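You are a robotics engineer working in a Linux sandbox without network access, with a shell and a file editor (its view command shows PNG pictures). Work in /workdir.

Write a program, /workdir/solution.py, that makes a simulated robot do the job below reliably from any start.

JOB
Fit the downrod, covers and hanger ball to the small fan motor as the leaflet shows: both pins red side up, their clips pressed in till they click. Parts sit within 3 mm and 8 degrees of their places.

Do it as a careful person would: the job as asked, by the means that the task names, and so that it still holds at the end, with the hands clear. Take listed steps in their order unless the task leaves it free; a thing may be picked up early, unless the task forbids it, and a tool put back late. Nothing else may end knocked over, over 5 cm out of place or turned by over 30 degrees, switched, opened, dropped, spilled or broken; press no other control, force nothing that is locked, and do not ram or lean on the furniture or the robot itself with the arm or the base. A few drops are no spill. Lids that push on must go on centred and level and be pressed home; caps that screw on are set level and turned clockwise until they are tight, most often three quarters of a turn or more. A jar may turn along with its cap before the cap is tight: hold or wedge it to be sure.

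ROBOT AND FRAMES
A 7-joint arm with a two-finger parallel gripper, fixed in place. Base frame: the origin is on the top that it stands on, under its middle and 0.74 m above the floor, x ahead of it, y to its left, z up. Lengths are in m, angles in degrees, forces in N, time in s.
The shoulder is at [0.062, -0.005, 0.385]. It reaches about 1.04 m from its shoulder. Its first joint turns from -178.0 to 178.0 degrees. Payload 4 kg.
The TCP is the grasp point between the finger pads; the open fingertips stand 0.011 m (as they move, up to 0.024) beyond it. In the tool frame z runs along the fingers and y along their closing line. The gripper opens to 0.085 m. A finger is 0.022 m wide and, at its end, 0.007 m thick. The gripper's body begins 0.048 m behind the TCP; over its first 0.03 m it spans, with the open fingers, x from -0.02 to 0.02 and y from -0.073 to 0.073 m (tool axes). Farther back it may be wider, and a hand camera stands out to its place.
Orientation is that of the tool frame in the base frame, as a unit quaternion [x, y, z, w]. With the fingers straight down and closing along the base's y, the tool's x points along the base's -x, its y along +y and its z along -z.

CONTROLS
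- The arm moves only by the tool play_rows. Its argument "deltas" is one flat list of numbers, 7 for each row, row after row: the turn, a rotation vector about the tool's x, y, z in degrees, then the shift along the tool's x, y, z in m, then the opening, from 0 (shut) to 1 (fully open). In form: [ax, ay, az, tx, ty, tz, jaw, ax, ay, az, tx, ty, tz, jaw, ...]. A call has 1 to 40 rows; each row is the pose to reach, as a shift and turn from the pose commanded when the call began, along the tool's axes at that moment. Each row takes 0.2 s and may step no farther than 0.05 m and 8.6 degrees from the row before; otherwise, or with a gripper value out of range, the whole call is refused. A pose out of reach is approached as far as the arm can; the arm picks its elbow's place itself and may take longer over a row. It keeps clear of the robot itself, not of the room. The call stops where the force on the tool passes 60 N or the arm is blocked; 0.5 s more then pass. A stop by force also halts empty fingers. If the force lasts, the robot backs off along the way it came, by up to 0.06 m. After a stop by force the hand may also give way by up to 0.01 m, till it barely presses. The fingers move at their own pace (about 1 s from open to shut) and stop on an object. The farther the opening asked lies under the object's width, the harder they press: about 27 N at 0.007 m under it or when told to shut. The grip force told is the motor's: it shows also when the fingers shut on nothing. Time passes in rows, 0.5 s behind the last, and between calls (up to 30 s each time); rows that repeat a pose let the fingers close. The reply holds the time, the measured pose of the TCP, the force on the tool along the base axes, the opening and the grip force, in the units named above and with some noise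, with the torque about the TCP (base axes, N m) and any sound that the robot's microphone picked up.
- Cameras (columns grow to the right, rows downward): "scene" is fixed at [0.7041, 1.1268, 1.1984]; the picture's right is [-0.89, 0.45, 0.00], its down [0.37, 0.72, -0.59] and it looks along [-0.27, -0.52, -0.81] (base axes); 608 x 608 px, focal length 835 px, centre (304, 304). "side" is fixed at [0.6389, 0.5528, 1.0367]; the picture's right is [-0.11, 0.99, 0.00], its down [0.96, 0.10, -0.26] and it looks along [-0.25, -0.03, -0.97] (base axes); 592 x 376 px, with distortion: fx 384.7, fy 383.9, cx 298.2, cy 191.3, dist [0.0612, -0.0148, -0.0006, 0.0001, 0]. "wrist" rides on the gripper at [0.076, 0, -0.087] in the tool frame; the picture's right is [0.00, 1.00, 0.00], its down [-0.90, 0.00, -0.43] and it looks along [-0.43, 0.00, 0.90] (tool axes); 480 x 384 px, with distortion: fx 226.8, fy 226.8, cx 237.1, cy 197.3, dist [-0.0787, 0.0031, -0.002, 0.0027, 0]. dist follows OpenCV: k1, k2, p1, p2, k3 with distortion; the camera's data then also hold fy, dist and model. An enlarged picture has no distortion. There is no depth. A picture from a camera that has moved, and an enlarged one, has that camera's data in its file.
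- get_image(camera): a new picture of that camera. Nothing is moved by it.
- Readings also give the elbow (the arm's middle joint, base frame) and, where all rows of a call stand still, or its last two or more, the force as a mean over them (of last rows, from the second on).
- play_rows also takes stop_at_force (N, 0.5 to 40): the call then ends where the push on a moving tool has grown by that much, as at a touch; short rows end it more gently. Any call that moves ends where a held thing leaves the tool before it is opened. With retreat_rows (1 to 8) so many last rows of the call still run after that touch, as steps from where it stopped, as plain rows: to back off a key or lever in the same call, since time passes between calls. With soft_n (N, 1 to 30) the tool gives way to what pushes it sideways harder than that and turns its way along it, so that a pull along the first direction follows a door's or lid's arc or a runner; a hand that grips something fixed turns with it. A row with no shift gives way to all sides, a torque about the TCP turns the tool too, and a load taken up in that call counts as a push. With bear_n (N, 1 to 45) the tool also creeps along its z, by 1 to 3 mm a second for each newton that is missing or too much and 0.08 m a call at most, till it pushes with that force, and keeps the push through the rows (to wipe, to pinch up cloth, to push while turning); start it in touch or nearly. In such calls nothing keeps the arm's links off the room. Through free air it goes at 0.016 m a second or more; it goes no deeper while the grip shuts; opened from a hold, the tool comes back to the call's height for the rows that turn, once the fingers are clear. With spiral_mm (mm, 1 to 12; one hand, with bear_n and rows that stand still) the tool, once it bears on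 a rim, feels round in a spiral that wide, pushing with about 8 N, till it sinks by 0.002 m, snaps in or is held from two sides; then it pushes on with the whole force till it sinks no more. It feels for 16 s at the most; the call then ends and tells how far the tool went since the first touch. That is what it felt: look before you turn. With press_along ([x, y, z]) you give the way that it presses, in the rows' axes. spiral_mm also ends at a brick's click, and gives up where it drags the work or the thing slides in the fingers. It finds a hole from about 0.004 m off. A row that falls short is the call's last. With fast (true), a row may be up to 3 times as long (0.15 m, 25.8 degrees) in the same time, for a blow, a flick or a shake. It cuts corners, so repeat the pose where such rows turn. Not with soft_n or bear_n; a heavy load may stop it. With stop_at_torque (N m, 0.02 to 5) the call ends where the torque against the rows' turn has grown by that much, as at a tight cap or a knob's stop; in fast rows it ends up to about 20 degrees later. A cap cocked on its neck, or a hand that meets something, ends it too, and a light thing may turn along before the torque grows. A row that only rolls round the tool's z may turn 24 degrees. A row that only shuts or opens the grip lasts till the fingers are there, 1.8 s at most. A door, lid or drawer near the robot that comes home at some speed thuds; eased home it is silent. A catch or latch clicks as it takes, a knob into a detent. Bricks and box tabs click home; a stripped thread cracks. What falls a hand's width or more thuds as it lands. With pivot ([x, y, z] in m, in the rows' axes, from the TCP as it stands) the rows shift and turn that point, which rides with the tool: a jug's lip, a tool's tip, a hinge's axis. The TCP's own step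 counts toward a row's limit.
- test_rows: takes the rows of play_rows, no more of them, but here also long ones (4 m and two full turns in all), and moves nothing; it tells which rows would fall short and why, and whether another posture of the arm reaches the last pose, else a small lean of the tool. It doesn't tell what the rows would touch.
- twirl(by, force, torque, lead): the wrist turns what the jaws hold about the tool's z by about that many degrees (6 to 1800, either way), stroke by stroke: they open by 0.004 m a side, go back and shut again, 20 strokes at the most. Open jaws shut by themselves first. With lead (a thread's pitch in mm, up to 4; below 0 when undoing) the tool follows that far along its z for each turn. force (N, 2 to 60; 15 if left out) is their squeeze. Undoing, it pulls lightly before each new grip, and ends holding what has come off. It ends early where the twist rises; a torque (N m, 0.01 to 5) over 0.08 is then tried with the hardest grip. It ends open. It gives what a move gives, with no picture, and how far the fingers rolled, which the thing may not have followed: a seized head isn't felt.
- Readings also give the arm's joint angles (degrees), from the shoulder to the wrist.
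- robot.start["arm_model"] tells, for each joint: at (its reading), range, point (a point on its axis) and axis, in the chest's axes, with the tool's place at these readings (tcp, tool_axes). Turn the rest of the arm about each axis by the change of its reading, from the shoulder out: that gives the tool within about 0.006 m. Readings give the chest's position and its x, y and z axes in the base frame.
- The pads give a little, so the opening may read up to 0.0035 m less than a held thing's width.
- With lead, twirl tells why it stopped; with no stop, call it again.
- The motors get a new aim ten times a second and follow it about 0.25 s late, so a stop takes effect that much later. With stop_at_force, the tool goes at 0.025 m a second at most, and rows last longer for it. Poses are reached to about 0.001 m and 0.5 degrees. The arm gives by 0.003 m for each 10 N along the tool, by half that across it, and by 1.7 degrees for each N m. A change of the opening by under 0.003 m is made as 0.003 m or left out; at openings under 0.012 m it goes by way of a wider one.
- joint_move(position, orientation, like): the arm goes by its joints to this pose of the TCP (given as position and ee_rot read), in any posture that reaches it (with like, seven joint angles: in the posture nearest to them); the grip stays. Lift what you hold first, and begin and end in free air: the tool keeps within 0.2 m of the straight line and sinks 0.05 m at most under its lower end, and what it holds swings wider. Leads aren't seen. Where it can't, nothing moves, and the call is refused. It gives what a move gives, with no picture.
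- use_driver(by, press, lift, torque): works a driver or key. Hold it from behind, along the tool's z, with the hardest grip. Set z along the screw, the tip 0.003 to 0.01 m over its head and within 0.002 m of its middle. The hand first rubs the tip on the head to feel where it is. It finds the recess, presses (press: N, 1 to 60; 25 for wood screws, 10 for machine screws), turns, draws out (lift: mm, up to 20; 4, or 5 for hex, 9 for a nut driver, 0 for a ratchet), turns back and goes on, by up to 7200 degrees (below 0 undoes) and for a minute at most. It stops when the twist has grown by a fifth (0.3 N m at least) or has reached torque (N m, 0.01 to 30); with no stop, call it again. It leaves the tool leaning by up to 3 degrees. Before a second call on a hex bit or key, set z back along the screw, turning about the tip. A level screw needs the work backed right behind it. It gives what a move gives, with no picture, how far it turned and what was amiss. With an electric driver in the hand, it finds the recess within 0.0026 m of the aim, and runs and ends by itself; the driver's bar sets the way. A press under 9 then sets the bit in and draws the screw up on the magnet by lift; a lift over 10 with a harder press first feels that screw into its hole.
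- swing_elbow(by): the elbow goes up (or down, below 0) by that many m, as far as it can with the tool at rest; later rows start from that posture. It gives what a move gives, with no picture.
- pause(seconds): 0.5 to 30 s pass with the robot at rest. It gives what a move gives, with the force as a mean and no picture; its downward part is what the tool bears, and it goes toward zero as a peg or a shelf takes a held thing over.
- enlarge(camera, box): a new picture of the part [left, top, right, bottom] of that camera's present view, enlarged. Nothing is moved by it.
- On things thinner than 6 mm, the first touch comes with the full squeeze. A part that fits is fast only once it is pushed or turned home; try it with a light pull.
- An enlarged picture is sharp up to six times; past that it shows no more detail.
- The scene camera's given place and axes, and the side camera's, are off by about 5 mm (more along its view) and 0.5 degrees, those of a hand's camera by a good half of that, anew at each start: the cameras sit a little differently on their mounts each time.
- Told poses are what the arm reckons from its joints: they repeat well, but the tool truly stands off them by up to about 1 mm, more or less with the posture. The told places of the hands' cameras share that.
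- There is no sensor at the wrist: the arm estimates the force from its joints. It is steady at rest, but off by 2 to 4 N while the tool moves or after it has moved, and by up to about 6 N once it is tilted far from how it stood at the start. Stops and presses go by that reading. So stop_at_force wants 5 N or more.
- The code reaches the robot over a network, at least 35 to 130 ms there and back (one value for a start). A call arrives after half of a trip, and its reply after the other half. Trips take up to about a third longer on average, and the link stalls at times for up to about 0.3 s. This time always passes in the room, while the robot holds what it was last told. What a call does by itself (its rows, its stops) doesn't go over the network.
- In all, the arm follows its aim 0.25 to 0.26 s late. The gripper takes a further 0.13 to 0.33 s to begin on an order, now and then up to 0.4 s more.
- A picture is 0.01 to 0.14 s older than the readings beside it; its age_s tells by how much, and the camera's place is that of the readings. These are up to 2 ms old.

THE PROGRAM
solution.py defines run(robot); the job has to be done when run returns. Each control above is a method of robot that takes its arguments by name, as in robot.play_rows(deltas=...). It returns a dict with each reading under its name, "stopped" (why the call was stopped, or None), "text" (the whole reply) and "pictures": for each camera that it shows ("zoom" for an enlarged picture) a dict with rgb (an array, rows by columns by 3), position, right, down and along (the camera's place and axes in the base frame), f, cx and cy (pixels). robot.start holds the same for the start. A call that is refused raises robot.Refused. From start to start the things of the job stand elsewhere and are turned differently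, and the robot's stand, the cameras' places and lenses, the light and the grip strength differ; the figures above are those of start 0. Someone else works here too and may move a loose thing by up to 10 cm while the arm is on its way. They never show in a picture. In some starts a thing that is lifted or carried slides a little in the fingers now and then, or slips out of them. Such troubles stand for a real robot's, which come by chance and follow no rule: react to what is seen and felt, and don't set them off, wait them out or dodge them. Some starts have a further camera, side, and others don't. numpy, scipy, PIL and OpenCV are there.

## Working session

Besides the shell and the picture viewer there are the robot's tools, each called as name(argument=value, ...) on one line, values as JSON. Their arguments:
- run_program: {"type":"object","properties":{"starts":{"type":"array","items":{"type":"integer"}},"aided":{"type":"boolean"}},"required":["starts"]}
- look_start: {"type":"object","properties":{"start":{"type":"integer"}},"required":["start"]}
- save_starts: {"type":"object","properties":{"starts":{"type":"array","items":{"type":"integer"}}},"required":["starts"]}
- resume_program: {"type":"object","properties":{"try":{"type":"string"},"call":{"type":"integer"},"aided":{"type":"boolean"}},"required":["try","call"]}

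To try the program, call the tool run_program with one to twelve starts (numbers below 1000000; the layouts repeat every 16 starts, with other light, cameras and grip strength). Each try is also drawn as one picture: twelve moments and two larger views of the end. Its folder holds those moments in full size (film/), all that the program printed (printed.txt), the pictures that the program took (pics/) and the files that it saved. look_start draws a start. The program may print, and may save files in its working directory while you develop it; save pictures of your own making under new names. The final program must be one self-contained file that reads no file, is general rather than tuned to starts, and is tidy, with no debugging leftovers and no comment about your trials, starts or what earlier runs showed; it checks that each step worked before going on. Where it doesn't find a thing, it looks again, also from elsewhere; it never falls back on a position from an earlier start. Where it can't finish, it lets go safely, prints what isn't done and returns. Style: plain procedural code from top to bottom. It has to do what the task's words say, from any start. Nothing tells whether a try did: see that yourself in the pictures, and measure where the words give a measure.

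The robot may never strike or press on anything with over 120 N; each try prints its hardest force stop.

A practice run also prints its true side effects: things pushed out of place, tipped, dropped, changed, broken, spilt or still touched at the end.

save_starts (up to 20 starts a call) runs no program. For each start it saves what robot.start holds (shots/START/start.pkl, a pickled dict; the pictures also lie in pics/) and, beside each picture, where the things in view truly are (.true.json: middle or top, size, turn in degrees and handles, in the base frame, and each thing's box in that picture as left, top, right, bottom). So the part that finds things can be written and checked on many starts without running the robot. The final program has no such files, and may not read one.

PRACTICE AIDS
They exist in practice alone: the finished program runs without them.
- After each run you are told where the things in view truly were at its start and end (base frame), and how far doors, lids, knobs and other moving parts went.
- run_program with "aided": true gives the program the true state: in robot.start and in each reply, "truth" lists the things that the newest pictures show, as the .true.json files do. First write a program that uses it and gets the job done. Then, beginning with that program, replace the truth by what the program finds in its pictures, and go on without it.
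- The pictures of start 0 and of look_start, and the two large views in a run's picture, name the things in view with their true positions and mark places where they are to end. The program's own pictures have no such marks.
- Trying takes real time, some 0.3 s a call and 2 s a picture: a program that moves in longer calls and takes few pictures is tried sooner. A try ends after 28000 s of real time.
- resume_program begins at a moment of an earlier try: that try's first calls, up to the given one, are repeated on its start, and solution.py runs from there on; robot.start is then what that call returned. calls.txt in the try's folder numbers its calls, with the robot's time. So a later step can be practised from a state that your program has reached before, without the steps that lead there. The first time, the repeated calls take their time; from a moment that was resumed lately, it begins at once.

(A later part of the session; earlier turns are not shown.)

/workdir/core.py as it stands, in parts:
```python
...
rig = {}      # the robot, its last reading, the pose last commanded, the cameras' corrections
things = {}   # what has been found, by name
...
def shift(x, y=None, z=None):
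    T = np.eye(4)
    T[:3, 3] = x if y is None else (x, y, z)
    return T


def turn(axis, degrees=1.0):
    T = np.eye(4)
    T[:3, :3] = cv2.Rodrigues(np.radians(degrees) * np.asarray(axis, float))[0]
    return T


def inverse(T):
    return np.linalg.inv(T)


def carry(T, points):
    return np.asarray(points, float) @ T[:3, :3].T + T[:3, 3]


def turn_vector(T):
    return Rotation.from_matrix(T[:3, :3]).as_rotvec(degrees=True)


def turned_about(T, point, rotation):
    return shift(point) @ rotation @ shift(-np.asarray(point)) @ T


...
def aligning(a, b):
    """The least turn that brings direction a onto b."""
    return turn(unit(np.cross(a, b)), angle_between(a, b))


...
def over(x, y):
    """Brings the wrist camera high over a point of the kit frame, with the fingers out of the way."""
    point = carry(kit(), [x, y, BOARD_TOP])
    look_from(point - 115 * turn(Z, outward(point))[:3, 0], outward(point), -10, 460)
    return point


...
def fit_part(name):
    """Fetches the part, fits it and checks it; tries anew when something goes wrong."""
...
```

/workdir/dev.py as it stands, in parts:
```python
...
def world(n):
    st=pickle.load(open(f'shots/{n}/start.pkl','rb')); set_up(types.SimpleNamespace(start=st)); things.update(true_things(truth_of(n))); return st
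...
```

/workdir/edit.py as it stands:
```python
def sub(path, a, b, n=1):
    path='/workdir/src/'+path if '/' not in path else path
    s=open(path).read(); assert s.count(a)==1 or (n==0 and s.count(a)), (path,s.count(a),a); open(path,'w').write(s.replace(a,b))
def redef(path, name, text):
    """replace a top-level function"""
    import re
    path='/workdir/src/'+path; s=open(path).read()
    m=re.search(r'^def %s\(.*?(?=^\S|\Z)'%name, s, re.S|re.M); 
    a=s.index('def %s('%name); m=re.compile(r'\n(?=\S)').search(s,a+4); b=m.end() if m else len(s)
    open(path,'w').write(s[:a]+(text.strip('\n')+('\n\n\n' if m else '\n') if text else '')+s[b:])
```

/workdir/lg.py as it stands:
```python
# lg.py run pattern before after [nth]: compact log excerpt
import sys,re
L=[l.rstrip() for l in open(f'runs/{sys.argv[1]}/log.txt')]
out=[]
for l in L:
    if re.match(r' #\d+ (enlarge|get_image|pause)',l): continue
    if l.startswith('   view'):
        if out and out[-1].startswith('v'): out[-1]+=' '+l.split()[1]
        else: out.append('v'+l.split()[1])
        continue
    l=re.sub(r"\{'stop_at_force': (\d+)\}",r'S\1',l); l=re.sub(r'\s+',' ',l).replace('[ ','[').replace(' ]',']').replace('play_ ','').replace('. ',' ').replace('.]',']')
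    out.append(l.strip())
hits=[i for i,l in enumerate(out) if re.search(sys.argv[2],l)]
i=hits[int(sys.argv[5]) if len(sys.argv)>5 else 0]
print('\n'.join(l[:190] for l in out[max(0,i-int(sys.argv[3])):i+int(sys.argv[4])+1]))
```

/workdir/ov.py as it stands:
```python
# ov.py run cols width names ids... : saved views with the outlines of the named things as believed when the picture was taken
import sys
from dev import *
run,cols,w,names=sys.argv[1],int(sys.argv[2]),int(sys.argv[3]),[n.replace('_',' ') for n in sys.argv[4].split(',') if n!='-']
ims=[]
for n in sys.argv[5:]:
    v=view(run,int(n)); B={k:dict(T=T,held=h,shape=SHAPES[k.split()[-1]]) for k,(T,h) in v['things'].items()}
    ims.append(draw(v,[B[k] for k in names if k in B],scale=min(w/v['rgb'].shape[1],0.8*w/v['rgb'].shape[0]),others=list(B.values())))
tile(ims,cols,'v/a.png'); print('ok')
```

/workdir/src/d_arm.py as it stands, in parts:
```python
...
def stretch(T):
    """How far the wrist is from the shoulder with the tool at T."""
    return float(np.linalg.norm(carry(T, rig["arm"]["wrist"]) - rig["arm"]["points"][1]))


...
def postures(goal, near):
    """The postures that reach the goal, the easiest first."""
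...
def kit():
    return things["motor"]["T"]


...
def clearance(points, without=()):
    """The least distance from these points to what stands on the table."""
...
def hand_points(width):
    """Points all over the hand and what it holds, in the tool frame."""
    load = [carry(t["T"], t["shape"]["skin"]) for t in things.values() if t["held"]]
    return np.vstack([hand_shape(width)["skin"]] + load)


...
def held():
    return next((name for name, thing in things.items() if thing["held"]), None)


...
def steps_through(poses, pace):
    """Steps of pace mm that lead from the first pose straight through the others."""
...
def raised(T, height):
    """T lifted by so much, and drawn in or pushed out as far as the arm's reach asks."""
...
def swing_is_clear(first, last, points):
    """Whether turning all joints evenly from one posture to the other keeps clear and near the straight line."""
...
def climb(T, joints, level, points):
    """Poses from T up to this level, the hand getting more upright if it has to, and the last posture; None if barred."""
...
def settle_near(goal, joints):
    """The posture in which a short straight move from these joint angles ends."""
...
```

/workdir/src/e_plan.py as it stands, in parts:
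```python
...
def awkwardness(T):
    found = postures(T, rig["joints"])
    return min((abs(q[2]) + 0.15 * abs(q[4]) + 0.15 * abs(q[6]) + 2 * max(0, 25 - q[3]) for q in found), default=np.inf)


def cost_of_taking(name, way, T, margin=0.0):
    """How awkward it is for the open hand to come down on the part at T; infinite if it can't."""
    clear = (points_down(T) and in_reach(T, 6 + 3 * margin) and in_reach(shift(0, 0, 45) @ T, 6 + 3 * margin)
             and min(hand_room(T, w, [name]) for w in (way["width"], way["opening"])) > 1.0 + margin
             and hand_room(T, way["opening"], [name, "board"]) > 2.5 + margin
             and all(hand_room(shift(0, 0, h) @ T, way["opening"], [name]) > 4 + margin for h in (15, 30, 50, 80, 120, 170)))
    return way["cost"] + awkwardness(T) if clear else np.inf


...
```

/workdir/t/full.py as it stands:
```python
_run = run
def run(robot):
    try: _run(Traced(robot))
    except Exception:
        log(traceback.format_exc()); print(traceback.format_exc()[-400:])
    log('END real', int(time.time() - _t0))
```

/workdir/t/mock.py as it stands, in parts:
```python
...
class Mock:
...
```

```bash
cd /workdir; cat > t/dbg3.py <<'E'
import sys; sys.argv=['x']
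from t.mock import *
def go(n):
    world(n); m=Mock(); m.T,m.q,m.w,m.hold,m.notes,m.bad=rig['tool'],rig['joints'],85,0,[],[]; rig['robot']=m
    for a,b in (('pin 1','lower pin'),('pin 2','upper pin'),('clip 1','lower clip'),('clip 2','upper clip')): things[b]=things.pop(a)
    m.step=''; over(-230,-50); return m
m=go(0)
fit_part('rod'); fit_part('lower pin')
print(pt(inverse(kit())@rig['aim']),rig['joints'],stretch(rig['aim']))
P=hand_points(rig['width']); print(clearance(carry(rig['aim'],P)))
for level in (190,220,250,280,310,340):
    T=rig['aim']; erect=turn_vector(aligning(T[:3,2],-Z)); h=level-T[2,3]
    for share in (0,.4,.8):
        poses=[T,raised(T,min(40,.4*h)),raised(turned_about(T,T[:3,3],turn(erect,share)),h)]
        print(level,share,pt(inverse(kit())@poses[-1]),settle_near(poses[-1],rig['joints']),min(clearance(carry(s,P)) for s in steps_through(poses,15)))
E
python3 -m t.dbg3
```

```text
[ 37.33   0.   173.8 ] [  0.  25. 180.] [71.49 68.51  0.84 37.04  7.2  98.16 18.52] 701.8155868326803
10.196958748706733
190 0 [ 37.33   0.   190.  ] [  0.  25. 180.] [ 71.49  67.58   0.86  36.12   7.24 100.    18.78] 10.196958748706733
190 0.4 [ 37.33   0.   190.  ] [  0.  15. 180.] [69.42 57.83 -0.99 54.6   5.97 81.77 18.36] 10.196958748706733
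190 0.8 [ 37.33   0.   190.  ] [  0.   5. 180.] [66.6  50.4  -2.95 69.23  4.52 65.15 19.36] 10.196958748706733
220 0 [ 37.33   0.   220.  ] [  0.  25. 180.] [ 71.49  66.11   0.92  33.84   7.31 103.71  19.31] 10.196958748706733
220 0.4 [ 37.33   0.   220.  ] [  0.  15. 180.] [69.43 56.05 -0.99 52.68  5.91 85.45 18.72] 10.196958748706733
220 0.8 [ 37.33   0.   220.  ] [  0.   5. 180.] [66.61 48.36 -2.97 67.43  4.33 68.98 19.61] 10.196958748706733
250 0 [ 37.33   0.   250.  ] [  0.  25. 180.] [ 71.5   65.07   1.02  30.65   7.4  107.9   19.94] 10.196958748706733
250 0.4 [ 37.33   0.   250.  ] [  0.  15. 180.] [69.45 54.54 -0.97 50.2   5.85 89.42 19.11] 10.196958748706733
250 0.8 [ 37.33   0.   250.  ] [  0.   5. 180.] [66.64 46.56 -2.97 65.18  4.15 73.01 19.87] 10.196958748706733
280 0 [ 37.33   0.   280.  ] [  0.  25. 180.] [ 71.5   64.57   1.18  26.27   7.53 112.72  20.71] 10.196958748706733
280 0.4 [ 37.33   0.   280.  ] [  0.  15. 180.] [69.49 53.35 -0.91 47.1   5.8  93.68 19.54] 10.196958748706733
280 0.8 [ 37.33   0.   280.  ] [  0.   5. 180.] [66.69 45.03 -2.93 62.45  3.98 77.26 20.13] 10.196958748706733
310 0 [ 37.33   0.   310.  ] [  0.  25. 180.] [ 71.48  64.95   1.44  19.95   7.72 118.6   21.7 ] 10.196958748706733
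310 0.4 [ 37.33   0.   310.  ] [  0.  15. 180.] [69.54 52.53 -0.82 43.27  5.77 98.31 20.02] 10.196958748706733
310 0.8 [ 37.33   0.   310.  ] [  0.   5. 180.] [66.76 43.8  -2.87 59.2   3.82 81.72 20.4 ] 10.196958748706733
340 0 [ 27.84   3.14 340.  ] [  0.  25. 180.] [ 71.49  62.3    1.46  20.29   7.94 120.87  22.14] 7.032439298391905
340 0.4 [ 37.33   0.   340.  ] [  0.  15. 180.] [ 69.61  52.17  -0.69  38.53   5.76 103.38  20.56] 10.196958748706733
340 0.8 [ 37.33   0.   340.  ] [  0.   5. 180.] [66.85 42.9  -2.77 55.37  3.69 86.45 20.67] 10.196958748706733
```

```bash
cd /workdir; cat >> t/dbg3.py <<'E'
print('----')
_tr=core.travel
def tr(goal):
    print('goal',pt(inverse(kit())@goal),postures(goal,rig['joints']))
    for end in postures(goal,rig['joints']):
        for level in (130,190,250,310,340,370):
            c=climb(goal,end,level,P); u=climb(rig['aim'],rig['joints'],level,P); print(level,c and c[1], c and u and swing_is_clear(u[1],c[1],P))
    raise SystemExit
core.travel=tr
fit_part('lower clip')
E
python3 -m t.dbg3 | sed -n '/----/,$p'
```

```text
----
goal [-185.9  -113.31  108.64] [180.  25. 180.] [array([ 26.17,  43.38,  -1.41, 120.29, -78.83,  21.57, -41.32]), array([ 26.22,  43.39,  -1.39, 120.18, 101.39, -21.58, 138.4 ])]
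130 [ 28.11  40.1    1.28 120.21 -72.56  24.08 -48.64] False
190 [ 33.38  31.61   8.49 118.73 -58.49  31.74 -65.21] False
250 [ 38.1   24.3   14.53 115.52 -47.87  39.85 -77.99] False
310 [ 41.7   18.24  18.66 110.67 -39.6   48.21 -88.41] True
340 [ 42.93  15.71  19.88 107.68 -36.23  52.48 -92.93] True
370 [ 44.06  13.55  20.95 104.32 -33.46  56.89 -96.92] True
130 [ 28.17  40.1    1.32 120.1  107.6  -24.11 131.13] False
190 [ 33.47  31.62   8.52 118.64 121.57 -31.76 114.64] False
250 [ 38.19  24.31  14.55 115.45 132.16 -39.86 101.9 ] False
310 [ 41.79  18.25  18.67 110.61 140.41 -48.2   91.48] False
340 [ 43.03  15.72  19.89 107.62 143.78 -52.47  86.97] False
370 [ 44.14  13.57  20.95 104.27 146.55 -56.87  82.98] False
```

```bash
cd /workdir; cat > t/dbg3.py <<'E'
import sys; sys.argv=['x']
from t.mock import *
def go(n):
    world(n); m=Mock(); m.T,m.q,m.w,m.hold,m.notes,m.bad=rig['tool'],rig['joints'],85,0,[],[]; rig['robot']=m
    for a,b in (('pin 1','lower pin'),('pin 2','upper pin'),('clip 1','lower clip'),('clip 2','upper clip')): things[b]=things.pop(a)
    m.step=''; over(-230,-50); return m
m=go(0)
fit_part('rod'); fit_part('lower pin')
_tr=core.travel
def tr(goal):
    try: return _tr(goal)
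    except Trouble: pass
    P=hand_points(rig['width'])
    print('from',pt(inverse(kit())@rig['aim']),rig['joints'],held(),clearance(carry(rig['aim'],P)),clearance(carry(goal,P)))
    print('goal',pt(inverse(kit())@goal),postures(goal,rig['joints']))
    for end in postures(goal,rig['joints']):
        for level in (130,190,250,310,340,370):
            c=climb(goal,end,level,P); u=climb(rig['aim'],rig['joints'],level,P); print(level,u and u[1],c and c[1], c and u and swing_is_clear(u[1],c[1],P))
    raise SystemExit
core.travel=tr
fit_part('lower clip')
E
python3 -m t.dbg3
```

```text
from [-185.9  -113.31  108.64] [180.  25. 180.] [ 25.78  43.41  -1.96 120.28 -78.54  21.21 -41.52] None 32.87274072386343 23.229087945343114
goal [-145.    -89.56  101.38] [-90. -39. 180.] []
```

```bash
cd /workdir; python3 - <<'E'
from edit import *
sub('e_plan.py','''    return way["cost"] + awkwardness(T) if clear else np.inf''','''    return way["cost"] + max(awkwardness(T), awkwardness(shift(0, 0, 45) @ T)) if clear else np.inf''')
E
./build.sh t/full.py; (timeout 570 python3 -m t.mock 0 6 11 > v/p0.txt 2>&1 &  timeout 570 python3 -m t.mock 7 10 3 > v/p1.txt 2>&1; wait); cat v/p0.txt v/p1.txt | uniq
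```

```text
layout 0
   bad [('lower clip', array([  82,   54,   22,  120,  -74,  -12, -176]))] cpu 58
layout 6
    ball held z 332 up -1.00 dq 323 [  -6   29  -31   90 -164  -65 -163]
   bad [] cpu 63
layout 11
   bad [] cpu 51
layout 7
   bad [] cpu 58
layout 10
    upper pin free z 296 up -0.98 dq 202 [  18   32   18   88  -13   58 -156]
   bad [] cpu 65
layout 3
   bad [] cpu 63
```

run_program(starts=[96,97,98,99,101,102,103,104,106,108,109,111])

```text
start 96: the program ran to its end; ended at 326 s after 244 calls; force stops 0; side effects: none; picture: runs/015_start96/film.png
truly, at the start (base frame, m): short downrod middle [0.217, 0.665, 0.085], turned 115.0 degrees; cross pin middle [0.151, 0.723, 0.012], turned -53.0 degrees; coupling cover middle [0.302, 0.675, 0.053], turned 2.0 degrees; trim ring middle [0.382, 0.227, 0.014], turned -148.0 degrees; white canopy middle [0.219, 0.284, 0.035], turned -157.0 degrees; hanger ball middle [0.227, 0.765, 0.035], turned 60.0 degrees; cross pin middle [0.487, 0.557, 0.01], turned 171.0 degrees; downrod leaflet middle [0.002, 0.454, 0.133], turned 88.0 degrees; small fan motor middle [0.282, 0.49, 0.066], turned 90.0 degrees; green kit board middle [0.312, 0.49, 0.017], turned 90.0 degrees
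truly, at the end (base frame, m): short downrod middle [0.282, 0.486, 0.167], turned 88.0 degrees; cross pin middle [0.282, 0.486, 0.107], turned 90.0 degrees; coupling cover middle [0.302, 0.675, 0.053], turned 2.0 degrees; trim ring middle [0.382, 0.227, 0.014], turned -148.0 degrees; white canopy middle [0.219, 0.284, 0.035], turned -157.0 degrees; hanger ball middle [0.227, 0.765, 0.035], turned 60.0 degrees; cross pin middle [0.487, 0.557, 0.01], turned 171.0 degrees; spring clip middle [0.394, 0.284, 0.034], turned 90.0 degrees; spring clip middle [0.277, 0.466, 0.117], turned 84.0 degrees; small fan motor middle [0.282, 0.485, 0.066], turned 90.0 degrees; green kit board middle [0.312, 0.49, 0.017], turned 90.0 degrees; downrod leaflet middle [0.002, 0.454, 0.133], turned 88.0 degrees
Stopped: there is no way to take the lower clip. Not fitted: lower clip, cover, ring, canopy, ball, upper pin, upper clip.

start 97: the program ran to its end; ended at 279 s after 213 calls; force stops 0; side effects: none; picture: runs/015_start97/film.png
truly, at the start (base frame, m): short downrod middle [0.615, -0.167, 0.085], turned 25.0 degrees; cross pin middle [0.452, -0.389, 0.014], turned 156.0 degrees; coupling cover middle [0.787, -0.363, 0.053], turned -99.0 degrees; trim ring middle [0.28, -0.405, 0.014], turned 96.0 degrees; white canopy middle [0.205, -0.197, 0.035], turned 0.0 degrees; hanger ball middle [0.715, -0.177, 0.035], turned -30.0 degrees; cross pin middle [0.732, -0.257, 0.014], turned 51.0 degrees; spring clip middle [0.235, -0.344, 0.034], turned 0.0 degrees; spring clip middle [0.295, -0.344, 0.034], turned 0.0 degrees; small fan motor middle [0.44, -0.232, 0.066], turned 0.0 degrees; green kit board middle [0.44, -0.262, 0.017], turned 0.0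 degrees; downrod leaflet middle [0.454, 0.046, 0.133], turned 5.0 degrees
truly, at the end (base frame, m): short downrod middle [0.44, -0.232, 0.167], turned 0.0 degrees; cross pin middle [0.452, -0.389, 0.014], turned 156.0 degrees; coupling cover middle [0.787, -0.363, 0.053], turned -99.0 degrees; trim ring middle [0.28, -0.405, 0.014], turned 96.0 degrees; white canopy middle [0.205, -0.197, 0.035], turned 0.0 degrees; hanger ball middle [0.715, -0.177, 0.035], turned -30.0 degrees; cross pin middle [0.441, -0.232, 0.107], turned 0.0 degrees; spring clip middle [0.235, -0.344, 0.034], turned 0.0 degrees; spring clip middle [0.421, -0.229, 0.117], turned -5.0 degrees; small fan motor middle [0.44, -0.232, 0.066], turned 0.0 degrees; green kit board middle [0.44, -0.262, 0.017], turned 0.0 degrees; downrod leaflet middle [0.454, 0.046, 0.133], turned 5.0 degrees
Stopped: there is no way to take the lower clip. Not fitted: lower clip, cover, ring, canopy, ball, upper pin, upper clip.

start 98: the program ran to its end; ended at 259 s after 198 calls; force stops 0; side effects: none; picture: runs/015_start98/film.png
truly, at the start (base frame, m): short downrod middle [0.385, -0.183, 0.085], turned -155.0 degrees; cross pin middle [0.222, -0.157, 0.014], turned -80.0 degrees; coupling cover middle [0.367, 0.004, 0.053], turned -107.0 degrees; trim ring middle [0.884, 0.056, 0.014], turned 13.0 degrees; white canopy middle [0.782, -0.199, 0.035], turned -85.0 degrees; hanger ball middle [0.285, -0.173, 0.035], turned 150.0 degrees; cross pin middle [0.629, 0.037, 0.014], turned -99.0 degrees; downrod leaflet middle [0.59, -0.391, 0.133], turned 178.0 degrees
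truly, at the end (base frame, m): short downrod middle [0.56, -0.118, 0.167], turned -180.0 degrees; cross pin middle [0.56, -0.118, 0.107], turned -180.0 degrees; coupling cover middle [0.367, 0.004, 0.053], turned -107.0 degrees; trim ring middle [0.884, 0.056, 0.014], turned 13.0 degrees; white canopy middle [0.782, -0.199, 0.035], turned -85.0 degrees; hanger ball middle [0.285, -0.173, 0.035], turned 150.0 degrees; cross pin middle [0.629, 0.037, 0.014], turned -99.0 degrees; spring clip middle [0.764, -0.006, 0.034], turned 180.0 degrees; spring clip middle [0.581, -0.122, 0.117], turned -171.0 degrees; small fan motor middle [0.56, -0.118, 0.066], turned -180.0 degrees; green kit board middle [0.56, -0.088, 0.017], turned -180.0 degrees; downrod leaflet middle [0.59, -0.391, 0.133], turned 178.0 degrees
Stopped: there is no way to take the lower clip. Not fitted: lower clip, cover, ring, canopy, ball, upper pin, upper clip.

start 99: the program ran to its end; ended at 559 s after 328 calls; force stops 0; side effects: none; picture: runs/015_start99/film.png
truly, at the start (base frame, m): short downrod middle [0.553, 0.317, 0.085], turned 70.0 degrees; cross pin middle [0.66, 0.051, 0.005], turned 47.0 degrees; coupling cover middle [0.785, 0.234, 0.053], turned -162.0 degrees; trim ring middle [0.538, -0.064, 0.013], turned 180.0 degrees; white canopy middle [0.306, -0.032, 0.035], turned -25.0 degrees; hanger ball middle [0.631, 0.381, 0.035], turned 15.0 degrees; cross pin middle [0.68, 0.349, 0.014], turned 36.0 degrees; spring clip middle [0.41, -0.076, 0.034], turned 45.0 degrees; spring clip middle [0.452, -0.034, 0.034], turned 45.0 degrees; small fan motor middle [0.475, 0.147, 0.066], turned 45.0 degrees; green kit board middle [0.496, 0.126,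 0.017], turned 45.0 degrees; downrod leaflet middle [0.264, 0.308, 0.133], turned 42.0 degrees
truly, at the end (base frame, m): short downrod middle [0.474, 0.148, 0.167], turned 43.0 degrees; cross pin middle [0.66, 0.051, 0.005], turned 47.0 degrees; coupling cover middle [0.473, 0.148, 0.126], turned 166.0 degrees; trim ring middle [0.473, 0.149, 0.149], turned 177.0 degrees; white canopy middle [0.306, -0.032, 0.035], turned -25.0 degrees; hanger ball middle [0.631, 0.381, 0.035], turned 15.0 degrees; cross pin middle [0.476, 0.148, 0.107], turned 45.0 degrees; small fan motor middle [0.475, 0.147, 0.066], turned 45.0 degrees; green kit board middle [0.496, 0.126, 0.017], turned 45.0 degrees; downrod leaflet middle [0.264, 0.308, 0.133], turned 42.0 degrees
Trying again: the arm found no clear way.
Trying again: the arm found no clear way.
Trying again: the arm found no clear way.
Trying again: the arm found no clear way.
Trying again: the arm found no clear way.
Trying again: the arm found no clear way.
Trying again: the arm found no clear way.
Trying again: the arm found no clear way.
Stopped: the canopy could not be fitted. Not fitted: canopy, ball, upper pin, upper clip.

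start 101: the program ran to its end; ended at 319 s after 226 calls; force stops 0; side effects: none; picture: runs/015_start101/film.png
truly, at the start (base frame, m): short downrod middle [0.588, 0.281, 0.085], turned 70.0 degrees; cross pin middle [0.589, 0.347, 0.014], turned 33.0 degrees; coupling cover middle [0.824, 0.292, 0.053], turned 8.0 degrees; trim ring middle [0.232, -0.176, 0.005], turned 54.0 degrees; white canopy middle [0.303, -0.006, 0.035], turned -169.0 degrees; hanger ball middle [0.666, 0.345, 0.035], turned 15.0 degrees; cross pin middle [0.765, 0.092, 0.011], turned 10.0 degrees; downrod leaflet middle [0.333, 0.325, 0.133], turned 49.0 degrees; small fan motor middle [0.511, 0.112, 0.066], turned 45.0 degrees; green kit board middle [0.532, 0.091, 0.017], turned 45.0 degrees
truly, at the end (base frame, m): short downrod middle [0.511, 0.111, 0.167], turned 45.0 degrees; cross pin middle [0.667, 0.069, 0.014], turned -97.0 degrees; coupling cover middle [0.824, 0.292, 0.053], turned 8.0 degrees; trim ring middle [0.232, -0.176, 0.005], turned 54.0 degrees; white canopy middle [0.303, -0.006, 0.035], turned -169.0 degrees; hanger ball middle [0.666, 0.345, 0.035], turned 15.0 degrees; cross pin middle [0.765, 0.092, 0.011], turned 11.0 degrees; green kit board middle [0.532, 0.091, 0.017], turned 45.0 degrees; small fan motor middle [0.511, 0.112, 0.066], turned 45.0 degrees; downrod leaflet middle [0.333, 0.325, 0.133], turned 49.0 degrees
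Trying again: the lower pin slipped out of the fingers.
Trying again: the fingers did not close on the lower pin.
Trying again: the fingers did not close on the lower pin.
Trying again: the fingers did not close on the lower pin.
Trying again: the fingers did not close on the lower pin.
Trying again: the fingers did not close on the lower pin.
Trying again: the fingers did not close on the lower pin.
Trying again: the fingers did not close on the lower pin.
Stopped: the lower pin could not be fitted. Not fitted: lower pin, lower clip, cover, ring, canopy, ball, upper pin, upper clip.

start 102: the program ran to its end; ended at 284 s after 217 calls; force stops 0; side effects: none; picture: runs/015_start102/film.png
truly, at the start (base frame, m): short downrod middle [0.588, 0.282, 0.085], turned 70.0 degrees; cross pin middle [0.623, 0.254, 0.014], turned 51.0 degrees; coupling cover middle [0.783, 0.294, 0.053], turned 81.0 degrees; trim ring middle [0.487, -0.166, 0.014], turned -86.0 degrees; white canopy middle [0.34, -0.049, 0.035], turned 3.0 degrees; hanger ball middle [0.666, 0.345, 0.035], turned 15.0 degrees; cross pin middle [0.615, 0.017, 0.014], turned -162.0 degrees; spring clip middle [0.445, -0.112, 0.034], turned 45.0 degrees; spring clip middle [0.487, -0.069, 0.034], turned 45.0 degrees; small fan motor middle [0.511, 0.112, 0.066], turned 45.0 degrees; green kit board middle [0.532, 0.091, 0.017], turned 45.0 degrees
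truly, at the end (base frame, m): short downrod middle [0.511, 0.112, 0.167], turned 45.0 degrees; cross pin middle [0.511, 0.112, 0.107], turned 45.0 degrees; coupling cover middle [0.783, 0.294, 0.053], turned 81.0 degrees; trim ring middle [0.487, -0.166, 0.014], turned -86.0 degrees; white canopy middle [0.34, -0.049, 0.035], turned 3.0 degrees; hanger ball middle [0.666, 0.345, 0.035], turned 15.0 degrees; cross pin middle [0.615, 0.017, 0.014], turned -162.0 degrees; spring clip middle [0.445, -0.112, 0.034], turned 45.0 degrees; spring clip middle [0.494, 0.101, 0.117], turned 37.0 degrees; small fan motor middle [0.511, 0.112, 0.066], turned 45.0 degrees; green kit board middle [0.532, 0.091, 0.017], turned 45.0 degrees; downrod leaflet middle [0.323, 0.327, 0.133], turned 53.0 degrees
Stopped: there is no way to take the lower clip. Not fitted: lower clip, cover, ring, canopy, ball, upper pin, upper clip.

start 103: the program ran to its end; ended at 807 s after 515 calls; force stops 0; side effects: none; picture: runs/015_start103/film.png
truly, at the start (base frame, m): short downrod middle [0.217, 0.615, 0.085], turned 115.0 degrees; cross pin middle [0.278, 0.588, 0.014], turned -106.0 degrees; coupling cover middle [0.47, 0.771, 0.051], turned 128.0 degrees; trim ring middle [0.481, 0.341, 0.012], turned -15.0 degrees; white canopy middle [0.318, 0.097, 0.035], turned -140.0 degrees; hanger ball middle [0.227, 0.715, 0.035], turned 60.0 degrees; cross pin middle [0.369, 0.649, 0.014], turned -32.0 degrees
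truly, at the end (base frame, m): short downrod middle [0.282, 0.443, 0.167], turned 90.0 degrees; cross pin middle [0.282, 0.441, 0.107], turned 90.0 degrees; coupling cover middle [0.282, 0.443, 0.126], turned 131.0 degrees; trim ring middle [0.283, 0.442, 0.149], turned 3.0 degrees; white canopy middle [0.282, 0.444, 0.181], turned -4.0 degrees; hanger ball middle [0.282, 0.445, 0.22], turned 89.0 degrees; cross pin middle [0.386, 0.673, 0.014], turned -28.0 degrees; small fan motor middle [0.282, 0.441, 0.066], turned 90.0 degrees; green kit board middle [0.312, 0.44, 0.017], turned 90.0 degrees; downrod leaflet middle [0.006, 0.464, 0.133], turned 85.0 degrees
Trying again: the rod does not slide home.
Trying again: the lower pin slipped out of the fingers.
Trying again: the lower pin slipped out of the fingers.
Trying again: the canopy does not slide home.
Stopped: there is no way to take the upper pin. Not fitted: upper pin, upper clip.

start 104: the program ran to its end; ended at 334 s after 232 calls; force stops 0; side effects: none; picture: runs/015_start104/film.png
truly, at the start (base frame, m): short downrod middle [0.588, 0.352, 0.085], turned 70.0 degrees; cross pin middle [0.858, 0.34, 0.013], turned -85.0 degrees; coupling cover middle [0.714, 0.211, 0.053], turned 40.0 degrees; trim ring middle [0.344, -0.121, 0.014], turned 112.0 degrees; white canopy middle [0.329, 0.07, 0.035], turned -12.0 degrees; hanger ball middle [0.666, 0.416, 0.035], turned 15.0 degrees; cross pin middle [0.814, 0.232, 0.016], turned -45.0 degrees; spring clip middle [0.445, -0.041, 0.034], turned 45.0 degrees; spring clip middle [0.487, 0.001, 0.034], turned 45.0 degrees; small fan motor middle [0.51, 0.183, 0.066], turned 45.0 degrees; green kit board middle [0.532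, 0.161, 0.017], turned 45.0 degrees; downrod leaflet middle [0.306, 0.363, 0.133], turned 39.0 degrees
truly, at the end (base frame, m): short downrod middle [0.511, 0.182, 0.167], turned 46.0 degrees; cross pin middle [0.511, 0.182, 0.107], turned 46.0 degrees; coupling cover middle [0.714, 0.211, 0.053], turned 40.0 degrees; trim ring middle [0.344, -0.121, 0.014], turned 112.0 degrees; white canopy middle [0.329, 0.07, 0.035], turned -12.0 degrees; hanger ball middle [0.666, 0.416, 0.035], turned 15.0 degrees; cross pin middle [0.814, 0.231, 0.015], turned -45.0 degrees; spring clip middle [0.445, -0.041, 0.034], turned 45.0 degrees; spring clip middle [0.494, 0.172, 0.117], turned 22.0 degrees; small fan motor middle [0.511, 0.182, 0.066], turned 45.0 degrees; green kit board middle [0.532, 0.161, 0.017], turned 45.0 degrees; downrod leaflet middle [0.306, 0.363, 0.133], turned 39.0 degrees
Trying again: the fingers did not close on the lower pin.
Stopped: there is no way to take the lower clip. Not fitted: lower clip, cover, ring, canopy, ball, upper pin, upper clip.

start 106: the program ran to its end; ended at 456 s after 347 calls; force stops 0; side effects: none; picture: runs/015_start106/film.png
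truly, at the start (base frame, m): short downrod middle [0.624, 0.388, 0.085], turned 70.0 degrees; cross pin middle [0.771, 0.169, 0.011], turned -86.0 degrees; coupling cover middle [0.867, 0.318, 0.053], turned -4.0 degrees; trim ring middle [0.561, -0.02, 0.014], turned 142.0 degrees; white canopy middle [0.355, 0.076, 0.035], turned 45.0 degrees; hanger ball middle [0.701, 0.451, 0.035], turned 15.0 degrees; cross pin middle [0.599, 0.072, 0.014], turned -160.0 degrees; small fan motor middle [0.546, 0.218, 0.066], turned 45.0 degrees; green kit board middle [0.567, 0.197, 0.017], turned 45.0 degrees
truly, at the end (base frame, m): short downrod middle [0.547, 0.218, 0.167], turned 45.0 degrees; cross pin middle [0.547, 0.219, 0.107], turned 46.0 degrees; coupling cover middle [0.867, 0.318, 0.053], turned -4.0 degrees; trim ring middle [0.562, -0.02, 0.014], turned 142.0 degrees; white canopy middle [0.355, 0.077, 0.035], turned 45.0 degrees; hanger ball middle [0.702, 0.451, 0.035], turned 15.0 degrees; cross pin middle [0.599, 0.072, 0.014], turned -160.0 degrees; spring clip middle [0.481, -0.006, 0.034], turned 45.0 degrees; spring clip middle [0.528, 0.21, 0.116], turned 44.0 degrees; small fan motor middle [0.547, 0.218, 0.066], turned 45.0 degrees; green kit board middle [0.567, 0.197, 0.017], turned 45.0 degrees; downrod leaflet middle [0.348, 0.371, 0.133], turned 44.0 degrees
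Trying again: the lower clip did not click.
Stopped: there is no way to take the lower clip. Not fitted: lower clip, cover, ring, canopy, ball, upper pin, upper clip.

start 108: the program ran to its end; ended at 103 s after 86 calls; force stops 0; side effects: none; picture: runs/015_start108/film.png
truly, at the start (base frame, m): short downrod middle [0.402, 0.143, 0.085], turned -110.0 degrees; cross pin middle [0.404, 0.088, 0.014], turned -35.0 degrees; coupling cover middle [0.269, 0.34, 0.053], turned 136.0 degrees; trim ring middle [0.33, 0.441, 0.012], turned 18.0 degrees; white canopy middle [0.658, 0.407, 0.035], turned 48.0 degrees; hanger ball middle [0.324, 0.079, 0.035], turned -165.0 degrees; cross pin middle [0.423, 0.448, 0.014], turned -139.0 degrees; spring clip middle [0.545, 0.536, 0.034], turned -135.0 degrees; spring clip middle [0.503, 0.494, 0.034], turned -135.0 degrees; downrod leaflet middle [0.653, 0.105, 0.133], turned -130.0 degrees; small fan motor middle [0.479, 0.312, 0.066], turned -135.0 degrees; green kit board middle [0.458, 0.334, 0.017], turned -135.0 degrees
truly, at the end (base frame, m): short downrod middle [0.402, 0.143, 0.085], turned -110.0 degrees; cross pin middle [0.404, 0.088, 0.014], turned -35.0 degrees; coupling cover middle [0.269, 0.34, 0.053], turned 136.0 degrees; trim ring middle [0.33, 0.441, 0.012], turned 18.0 degrees; white canopy middle [0.658, 0.407, 0.035], turned 48.0 degrees; hanger ball middle [0.324, 0.079, 0.035], turned -165.0 degrees; cross pin middle [0.423, 0.448, 0.014], turned -139.0 degrees; spring clip middle [0.503, 0.494, 0.034], turned -135.0 degrees; small fan motor middle [0.479, 0.312, 0.066], turned -135.0 degrees; downrod leaflet middle [0.653, 0.105, 0.133], turned -130.0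 degrees; green kit board middle [0.458, 0.334, 0.017], turned -135.0 degrees
Stopped: not found: ball. Not fitted: rod, lower pin, lower clip, cover, ring, canopy, ball, upper pin, upper clip.

start 109: the program ran to its end; ended at 268 s after 191 calls; force stops 0; side effects: none; picture: runs/015_start109/film.png
truly, at the start (base frame, m): short downrod middle [0.588, 0.352, 0.085], turned 70.0 degrees; cross pin middle [0.648, 0.09, 0.014], turned -49.0 degrees; coupling cover middle [0.813, 0.324, 0.053], turned 55.0 degrees; trim ring middle [0.566, 0.014, 0.014], turned 125.0 degrees; white canopy middle [0.344, 0.073, 0.035], turned -137.0 degrees; hanger ball middle [0.666, 0.416, 0.035], turned 15.0 degrees; cross pin middle [0.641, 0.319, 0.014], turned 101.0 degrees; spring clip middle [0.445, -0.041, 0.034], turned 45.0 degrees; spring clip middle [0.487, 0.001, 0.034], turned 45.0 degrees; small fan motor middle [0.51, 0.183, 0.066], turned 45.0 degrees; green kit board middle [0.532, 0.161, 0.017], turned 45.0 degrees
truly, at the end (base frame, m): short downrod middle [0.51, 0.182, 0.167], turned 45.0 degrees; cross pin middle [0.511, 0.182, 0.107], turned 46.0 degrees; coupling cover middle [0.813, 0.324, 0.053], turned 55.0 degrees; trim ring middle [0.566, 0.014, 0.014], turned 125.0 degrees; white canopy middle [0.344, 0.073, 0.035], turned -137.0 degrees; hanger ball middle [0.666, 0.416, 0.035], turned 15.0 degrees; cross pin middle [0.641, 0.319, 0.014], turned 101.0 degrees; spring clip middle [0.445, -0.041, 0.034], turned 45.0 degrees; spring clip middle [0.494, 0.172, 0.117], turned 22.0 degrees; small fan motor middle [0.511, 0.182, 0.066], turned 45.0 degrees; green kit board middle [0.532, 0.161, 0.017], turned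 45.0 degrees; downrod leaflet middle [0.334, 0.41, 0.133], turned 47.0 degrees
Stopped: there is no way to take the lower clip. Not fitted: lower clip, cover, ring, canopy, ball, upper pin, upper clip.

start 111: the program ran to its end; ended at 250 s after 201 calls; force stops 0; side effects: none; picture: runs/015_start111/film.png
truly, at the start (base frame, m): short downrod middle [0.217, 0.615, 0.085], turned 115.0 degrees; cross pin middle [0.479, 0.691, 0.01], turned 155.0 degrees; coupling cover middle [0.455, 0.435, 0.053], turned 102.0 degrees; trim ring middle [0.237, 0.222, 0.014], turned 110.0 degrees; white canopy middle [0.278, 0.088, 0.035], turned 89.0 degrees; hanger ball middle [0.227, 0.715, 0.035], turned 60.0 degrees; cross pin middle [0.39, 0.697, 0.014], turned 2.0 degrees; downrod leaflet middle [0.02, 0.475, 0.133], turned 93.0 degrees; small fan motor middle [0.282, 0.44, 0.066], turned 90.0 degrees
truly, at the end (base frame, m): short downrod middle [0.282, 0.436, 0.167], turned 91.0 degrees; cross pin middle [0.281, 0.439, 0.107], turned 90.0 degrees; coupling cover middle [0.455, 0.435, 0.053], turned 102.0 degrees; trim ring middle [0.237, 0.222, 0.014], turned 110.0 degrees; white canopy middle [0.278, 0.088, 0.035], turned 89.0 degrees; hanger ball middle [0.227, 0.715, 0.035], turned 60.0 degrees; cross pin middle [0.39, 0.697, 0.014], turned 2.0 degrees; spring clip middle [0.394, 0.295, 0.034], turned 90.0 degrees; small fan motor middle [0.281, 0.436, 0.066], turned 90.0 degrees; green kit board middle [0.312, 0.44, 0.017], turned 90.0 degrees; downrod leaflet middle [0.02, 0.475, 0.133], turned 93.0 degrees
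Stopped: there is no way to take the lower pin. Not fitted: lower pin, lower clip, cover, ring, canopy, ball, upper pin, upper clip.
```

```bash
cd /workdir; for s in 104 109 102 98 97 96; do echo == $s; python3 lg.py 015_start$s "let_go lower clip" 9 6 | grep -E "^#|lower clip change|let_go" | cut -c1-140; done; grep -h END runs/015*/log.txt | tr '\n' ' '
```

```text
== 104
#221 t 322.2 [-18.2 28.6 140.2] [92.8 31.9 -179.3] F [0.1 6.2 12] w 1.0
#222 t 323.4 [-17.2 29.9 139.1] [92.8 31.8 -179.5] F [0.3 8.8 14.3] w 1.8
#223 t 324.6 [-17.2 30.3 137.9] [92.7 32 -179.6] F [-1 8.9 17] w 1.0 {'heard': 'snap'}
#224 t 326.6 [-17.4 30.5 138.1] [92.9 32.1 -179.4] F [-0.4 3.8 1.6] w 1.0
lower clip change [-0.6 -1.7 1.2] [-1.2 0.3 -3.7] now [-18.1 0.8 95.3] [-1.4 0.8 -3.6] misfit [-0.7 2.6 3.3]
>> let_go lower clip
#228 t 330.8 [-18.3 31.1 138.3] [92.8 32.1 -179.3] F [-2.4 5.4 2.8] w 6.3
#229 t 333.0 [-18.4 69.1 169.3] [92.9 32.1 -179.4] F [-0.6 2.1 -0.9] w 6.3
lower clip change [1 1.1 -0.7] [-2.7 -1.3 3.9] now [-17.1 1.9 94.5] [-3.9 -0.6 0.2] misfit [-1.6 4.7 8.4]
== 109
#180 t 255.4 [-17.1 30.2 138.8] [87.7 33.8 179] F [-3.1 6.1 8.7] w 1.2
#181 t 256.7 [-16.3 30.9 138] [87.7 33.8 179] F [-2.3 7.6 10.1] w 1.2
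#182 t 257.9 [-16.4 31.2 137] [87.6 34 178.8] F [-2 7.9 11.6] w 1.2 {'heard': 'snap'}
#183 t 259.5 [-16.3 31.5 137.1] [87.7 34 178.9] F [-1.6 2.1 -0.2] w 1.2
lower clip change [0.1 -1.3 1.5] [-1.3 -0.5 -0.2] now [-16.7 1.3 96] [-1.1 -0.8 -1.9] misfit [0.3 4.4 6.8]
>> let_go lower clip
#187 t 264.2 [-16.5 31.7 137.1] [87.2 34 178.4] F [-3.5 4 3.7] w 4.4
#188 t 266.4 [-16.2 72.1 167] [87.4 34 178.3] F [-0.9 1.5 -2] w 4.8
lower clip change [0.6 -4.5 4.6] [1.3 2.7 -0.7] now [-16.3 -3 100.8] [0.1 2 -2.5] misfit [4.1 4.9 7.1]
== 102
#206 t 273.2 [-16.8 24.2 143.1] [-94.6 -33.2 178.7] F [-0.6 1.2 6.9] w 1.2
#207 t 274.4 [-16.6 24.4 142.8] [-94.8 -33.3 178.8] F [1 0.3 8.9] w 1.2
#208 t 275.6 [-16.3 25.2 141.4] [-94.8 -33.4 178.8] F [-0.9 3 12] w 1.2 {'heard': 'snap'}
#209 t 277.1 [-16.4 25.4 141.6] [-94.6 -33.4 178.7] F [0.2 -1.5 -1.3] w 1.2
lower clip change [-0.2 -0.2 0.2] [-0.2 0 -0.1] now [-19.5 0.3 96.4] [1.5 0.3 -0.8] misfit [-0.6 1.2 2.4]
>> let_go lower clip
#213 t 280.7 [-17.1 24.9 142] [-94.8 -33.4 178.5] F [-1.9 -0.2 -0.1] w 6.5
#214 t 282.9 [-11.4 64.5 171.4] [-94.7 -33.4 178.5] F [-0.1 -2.3 -2.9] w 6.5
lower clip change [-0.4 -1.2 0.3] [-10 -0.6 -2.2] now [-19.9 -0.9 96.7] [-8.5 -0.4 -3.1] misfit [-0.5 0.4 8.4]
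== 98
#187 t 248.0 [-20 25.2 141.3] [91 24.2 -179] F [0.7 0.1 6.2] w 1.2
#188 t 249.2 [-20.9 26.2 140.4] [90.9 24.1 -178.8] F [0.9 2.4 7.9] w 1.2
#189 t 250.4 [-20.7 26.6 138.3] [90.9 24.1 -178.9] F [-0 3.7 8.3] w 1.5 {'heard': 'snap'}
#190 t 251.8 [-20.4 26.8 139.5] [90.9 24.2 -179.2] F [0.1 0.5 3.8] w 1.5
lower clip change [-0.1 -0.7 1.7] [-0.3 0.2 -0.4] now [-21.6 1.3 96.7] [-0.3 1.1 -0.2] misfit [0.8 3.4 9.2]
>> let_go lower clip
#194 t 255.0 [-21.2 27.1 138] [90.8 23.9 -178.8] F [-1.9 2.8 -0.7] w 5.6
#195 t 257.2 [-19.4 60.3 176.4] [91 23.9 -178.7] F [-0.7 0.2 0.7] w 6.0
lower clip change [1.5 -1.1 -0.5] [9.4 -0.4 -3.6] now [-20.2 0.3 96.2] [9.1 0.7 -3.7] misfit [-0.1 1.5 8.7]
== 97
#202 t 268.6 [-18.9 25.5 144] [-88.5 -28.5 180] F [-0.9 0.3 8.4] w 1.2
#203 t 269.8 [-18.5 25.9 143.6] [-88.7 -28.7 -179.9] F [-1.1 0.6 12.1] w 1.2
#204 t 271.0 [-18.1 26.9 142] [-88.7 -28.6 -179.9] F [-2.1 2.9 15.2] w 1.6 {'heard': 'snap'}
#205 t 272.4 [-17.8 26.8 142.3] [-88.4 -28.4 179.9] F [-0.9 -0.2 2.2] w 1.2
lower clip change [-0.6 -1.5 0.6] [-2.1 -0 -3.3] now [-18 -0.3 96] [-1.9 -0.4 -3.9] misfit [-0.9 1.8 3.3]
>> let_go lower clip
#209 t 275.5 [-18.2 26.6 142.1] [-88.7 -28.5 179.9] F [-1.6 -1 0.3] w 5.6
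#210 t 277.6 [-18.4 63.9 175.6] [-88.6 -28.5 -180] F [-1.1 -1.5 -1.1] w 5.6
lower clip change [0.7 1.8 -0] [-3.4 -1.4 5.5] now [-17.3 1.4 95.9] [-5.2 -2 1.6] misfit [-1 2.6 6.3]
== 96
#233 t 314.4 [-23.3 27.7 143.2] [89.3 34.8 -179.8] F [-3.1 2.1 7.9] w 1.2
#234 t 315.5 [-23 28.2 142.8] [89.4 34.8 -179.9] F [-3.5 3.8 9.8] w 1.2
#235 t 316.7 [-22.9 29 141.4] [89.4 34.8 -179.9] F [-4.6 4.8 12.5] w 1.7 {'heard': 'snap'}
#236 t 318.3 [-23.2 29.3 141.6] [89.3 34.8 -179.8] F [-3.1 0.6 2] w 1.2
lower clip change [0.9 -0 -0] [-0.5 -1.6 -0] now [-17.7 2.1 93.9] [-1.7 -1.2 -1] misfit [-2.5 3.1 4.9]
>> let_go lower clip
#240 t 322.8 [-22.8 29.2 141.5] [89.4 34.8 -179.9] F [-3.3 -0.2 0.4] w 5.3
#241 t 324.9 [-22 70.1 170.5] [89.4 34.8 -179.9] F [-3.2 -1 0.6] w 5.3
lower clip change [-1.1 -0.1 0.4] [-0.8 -0.1 0.4] now [-18.8 2 94.3] [-2.5 -1.4 -0.6] misfit [-2.1 3 7.2]
END real 950 END real 1033 END real 3159 END real 1178 END real 1700 END real 300 END real 944 END real 920 END real 1239 END real 977 END real 925 END real 1841 
```

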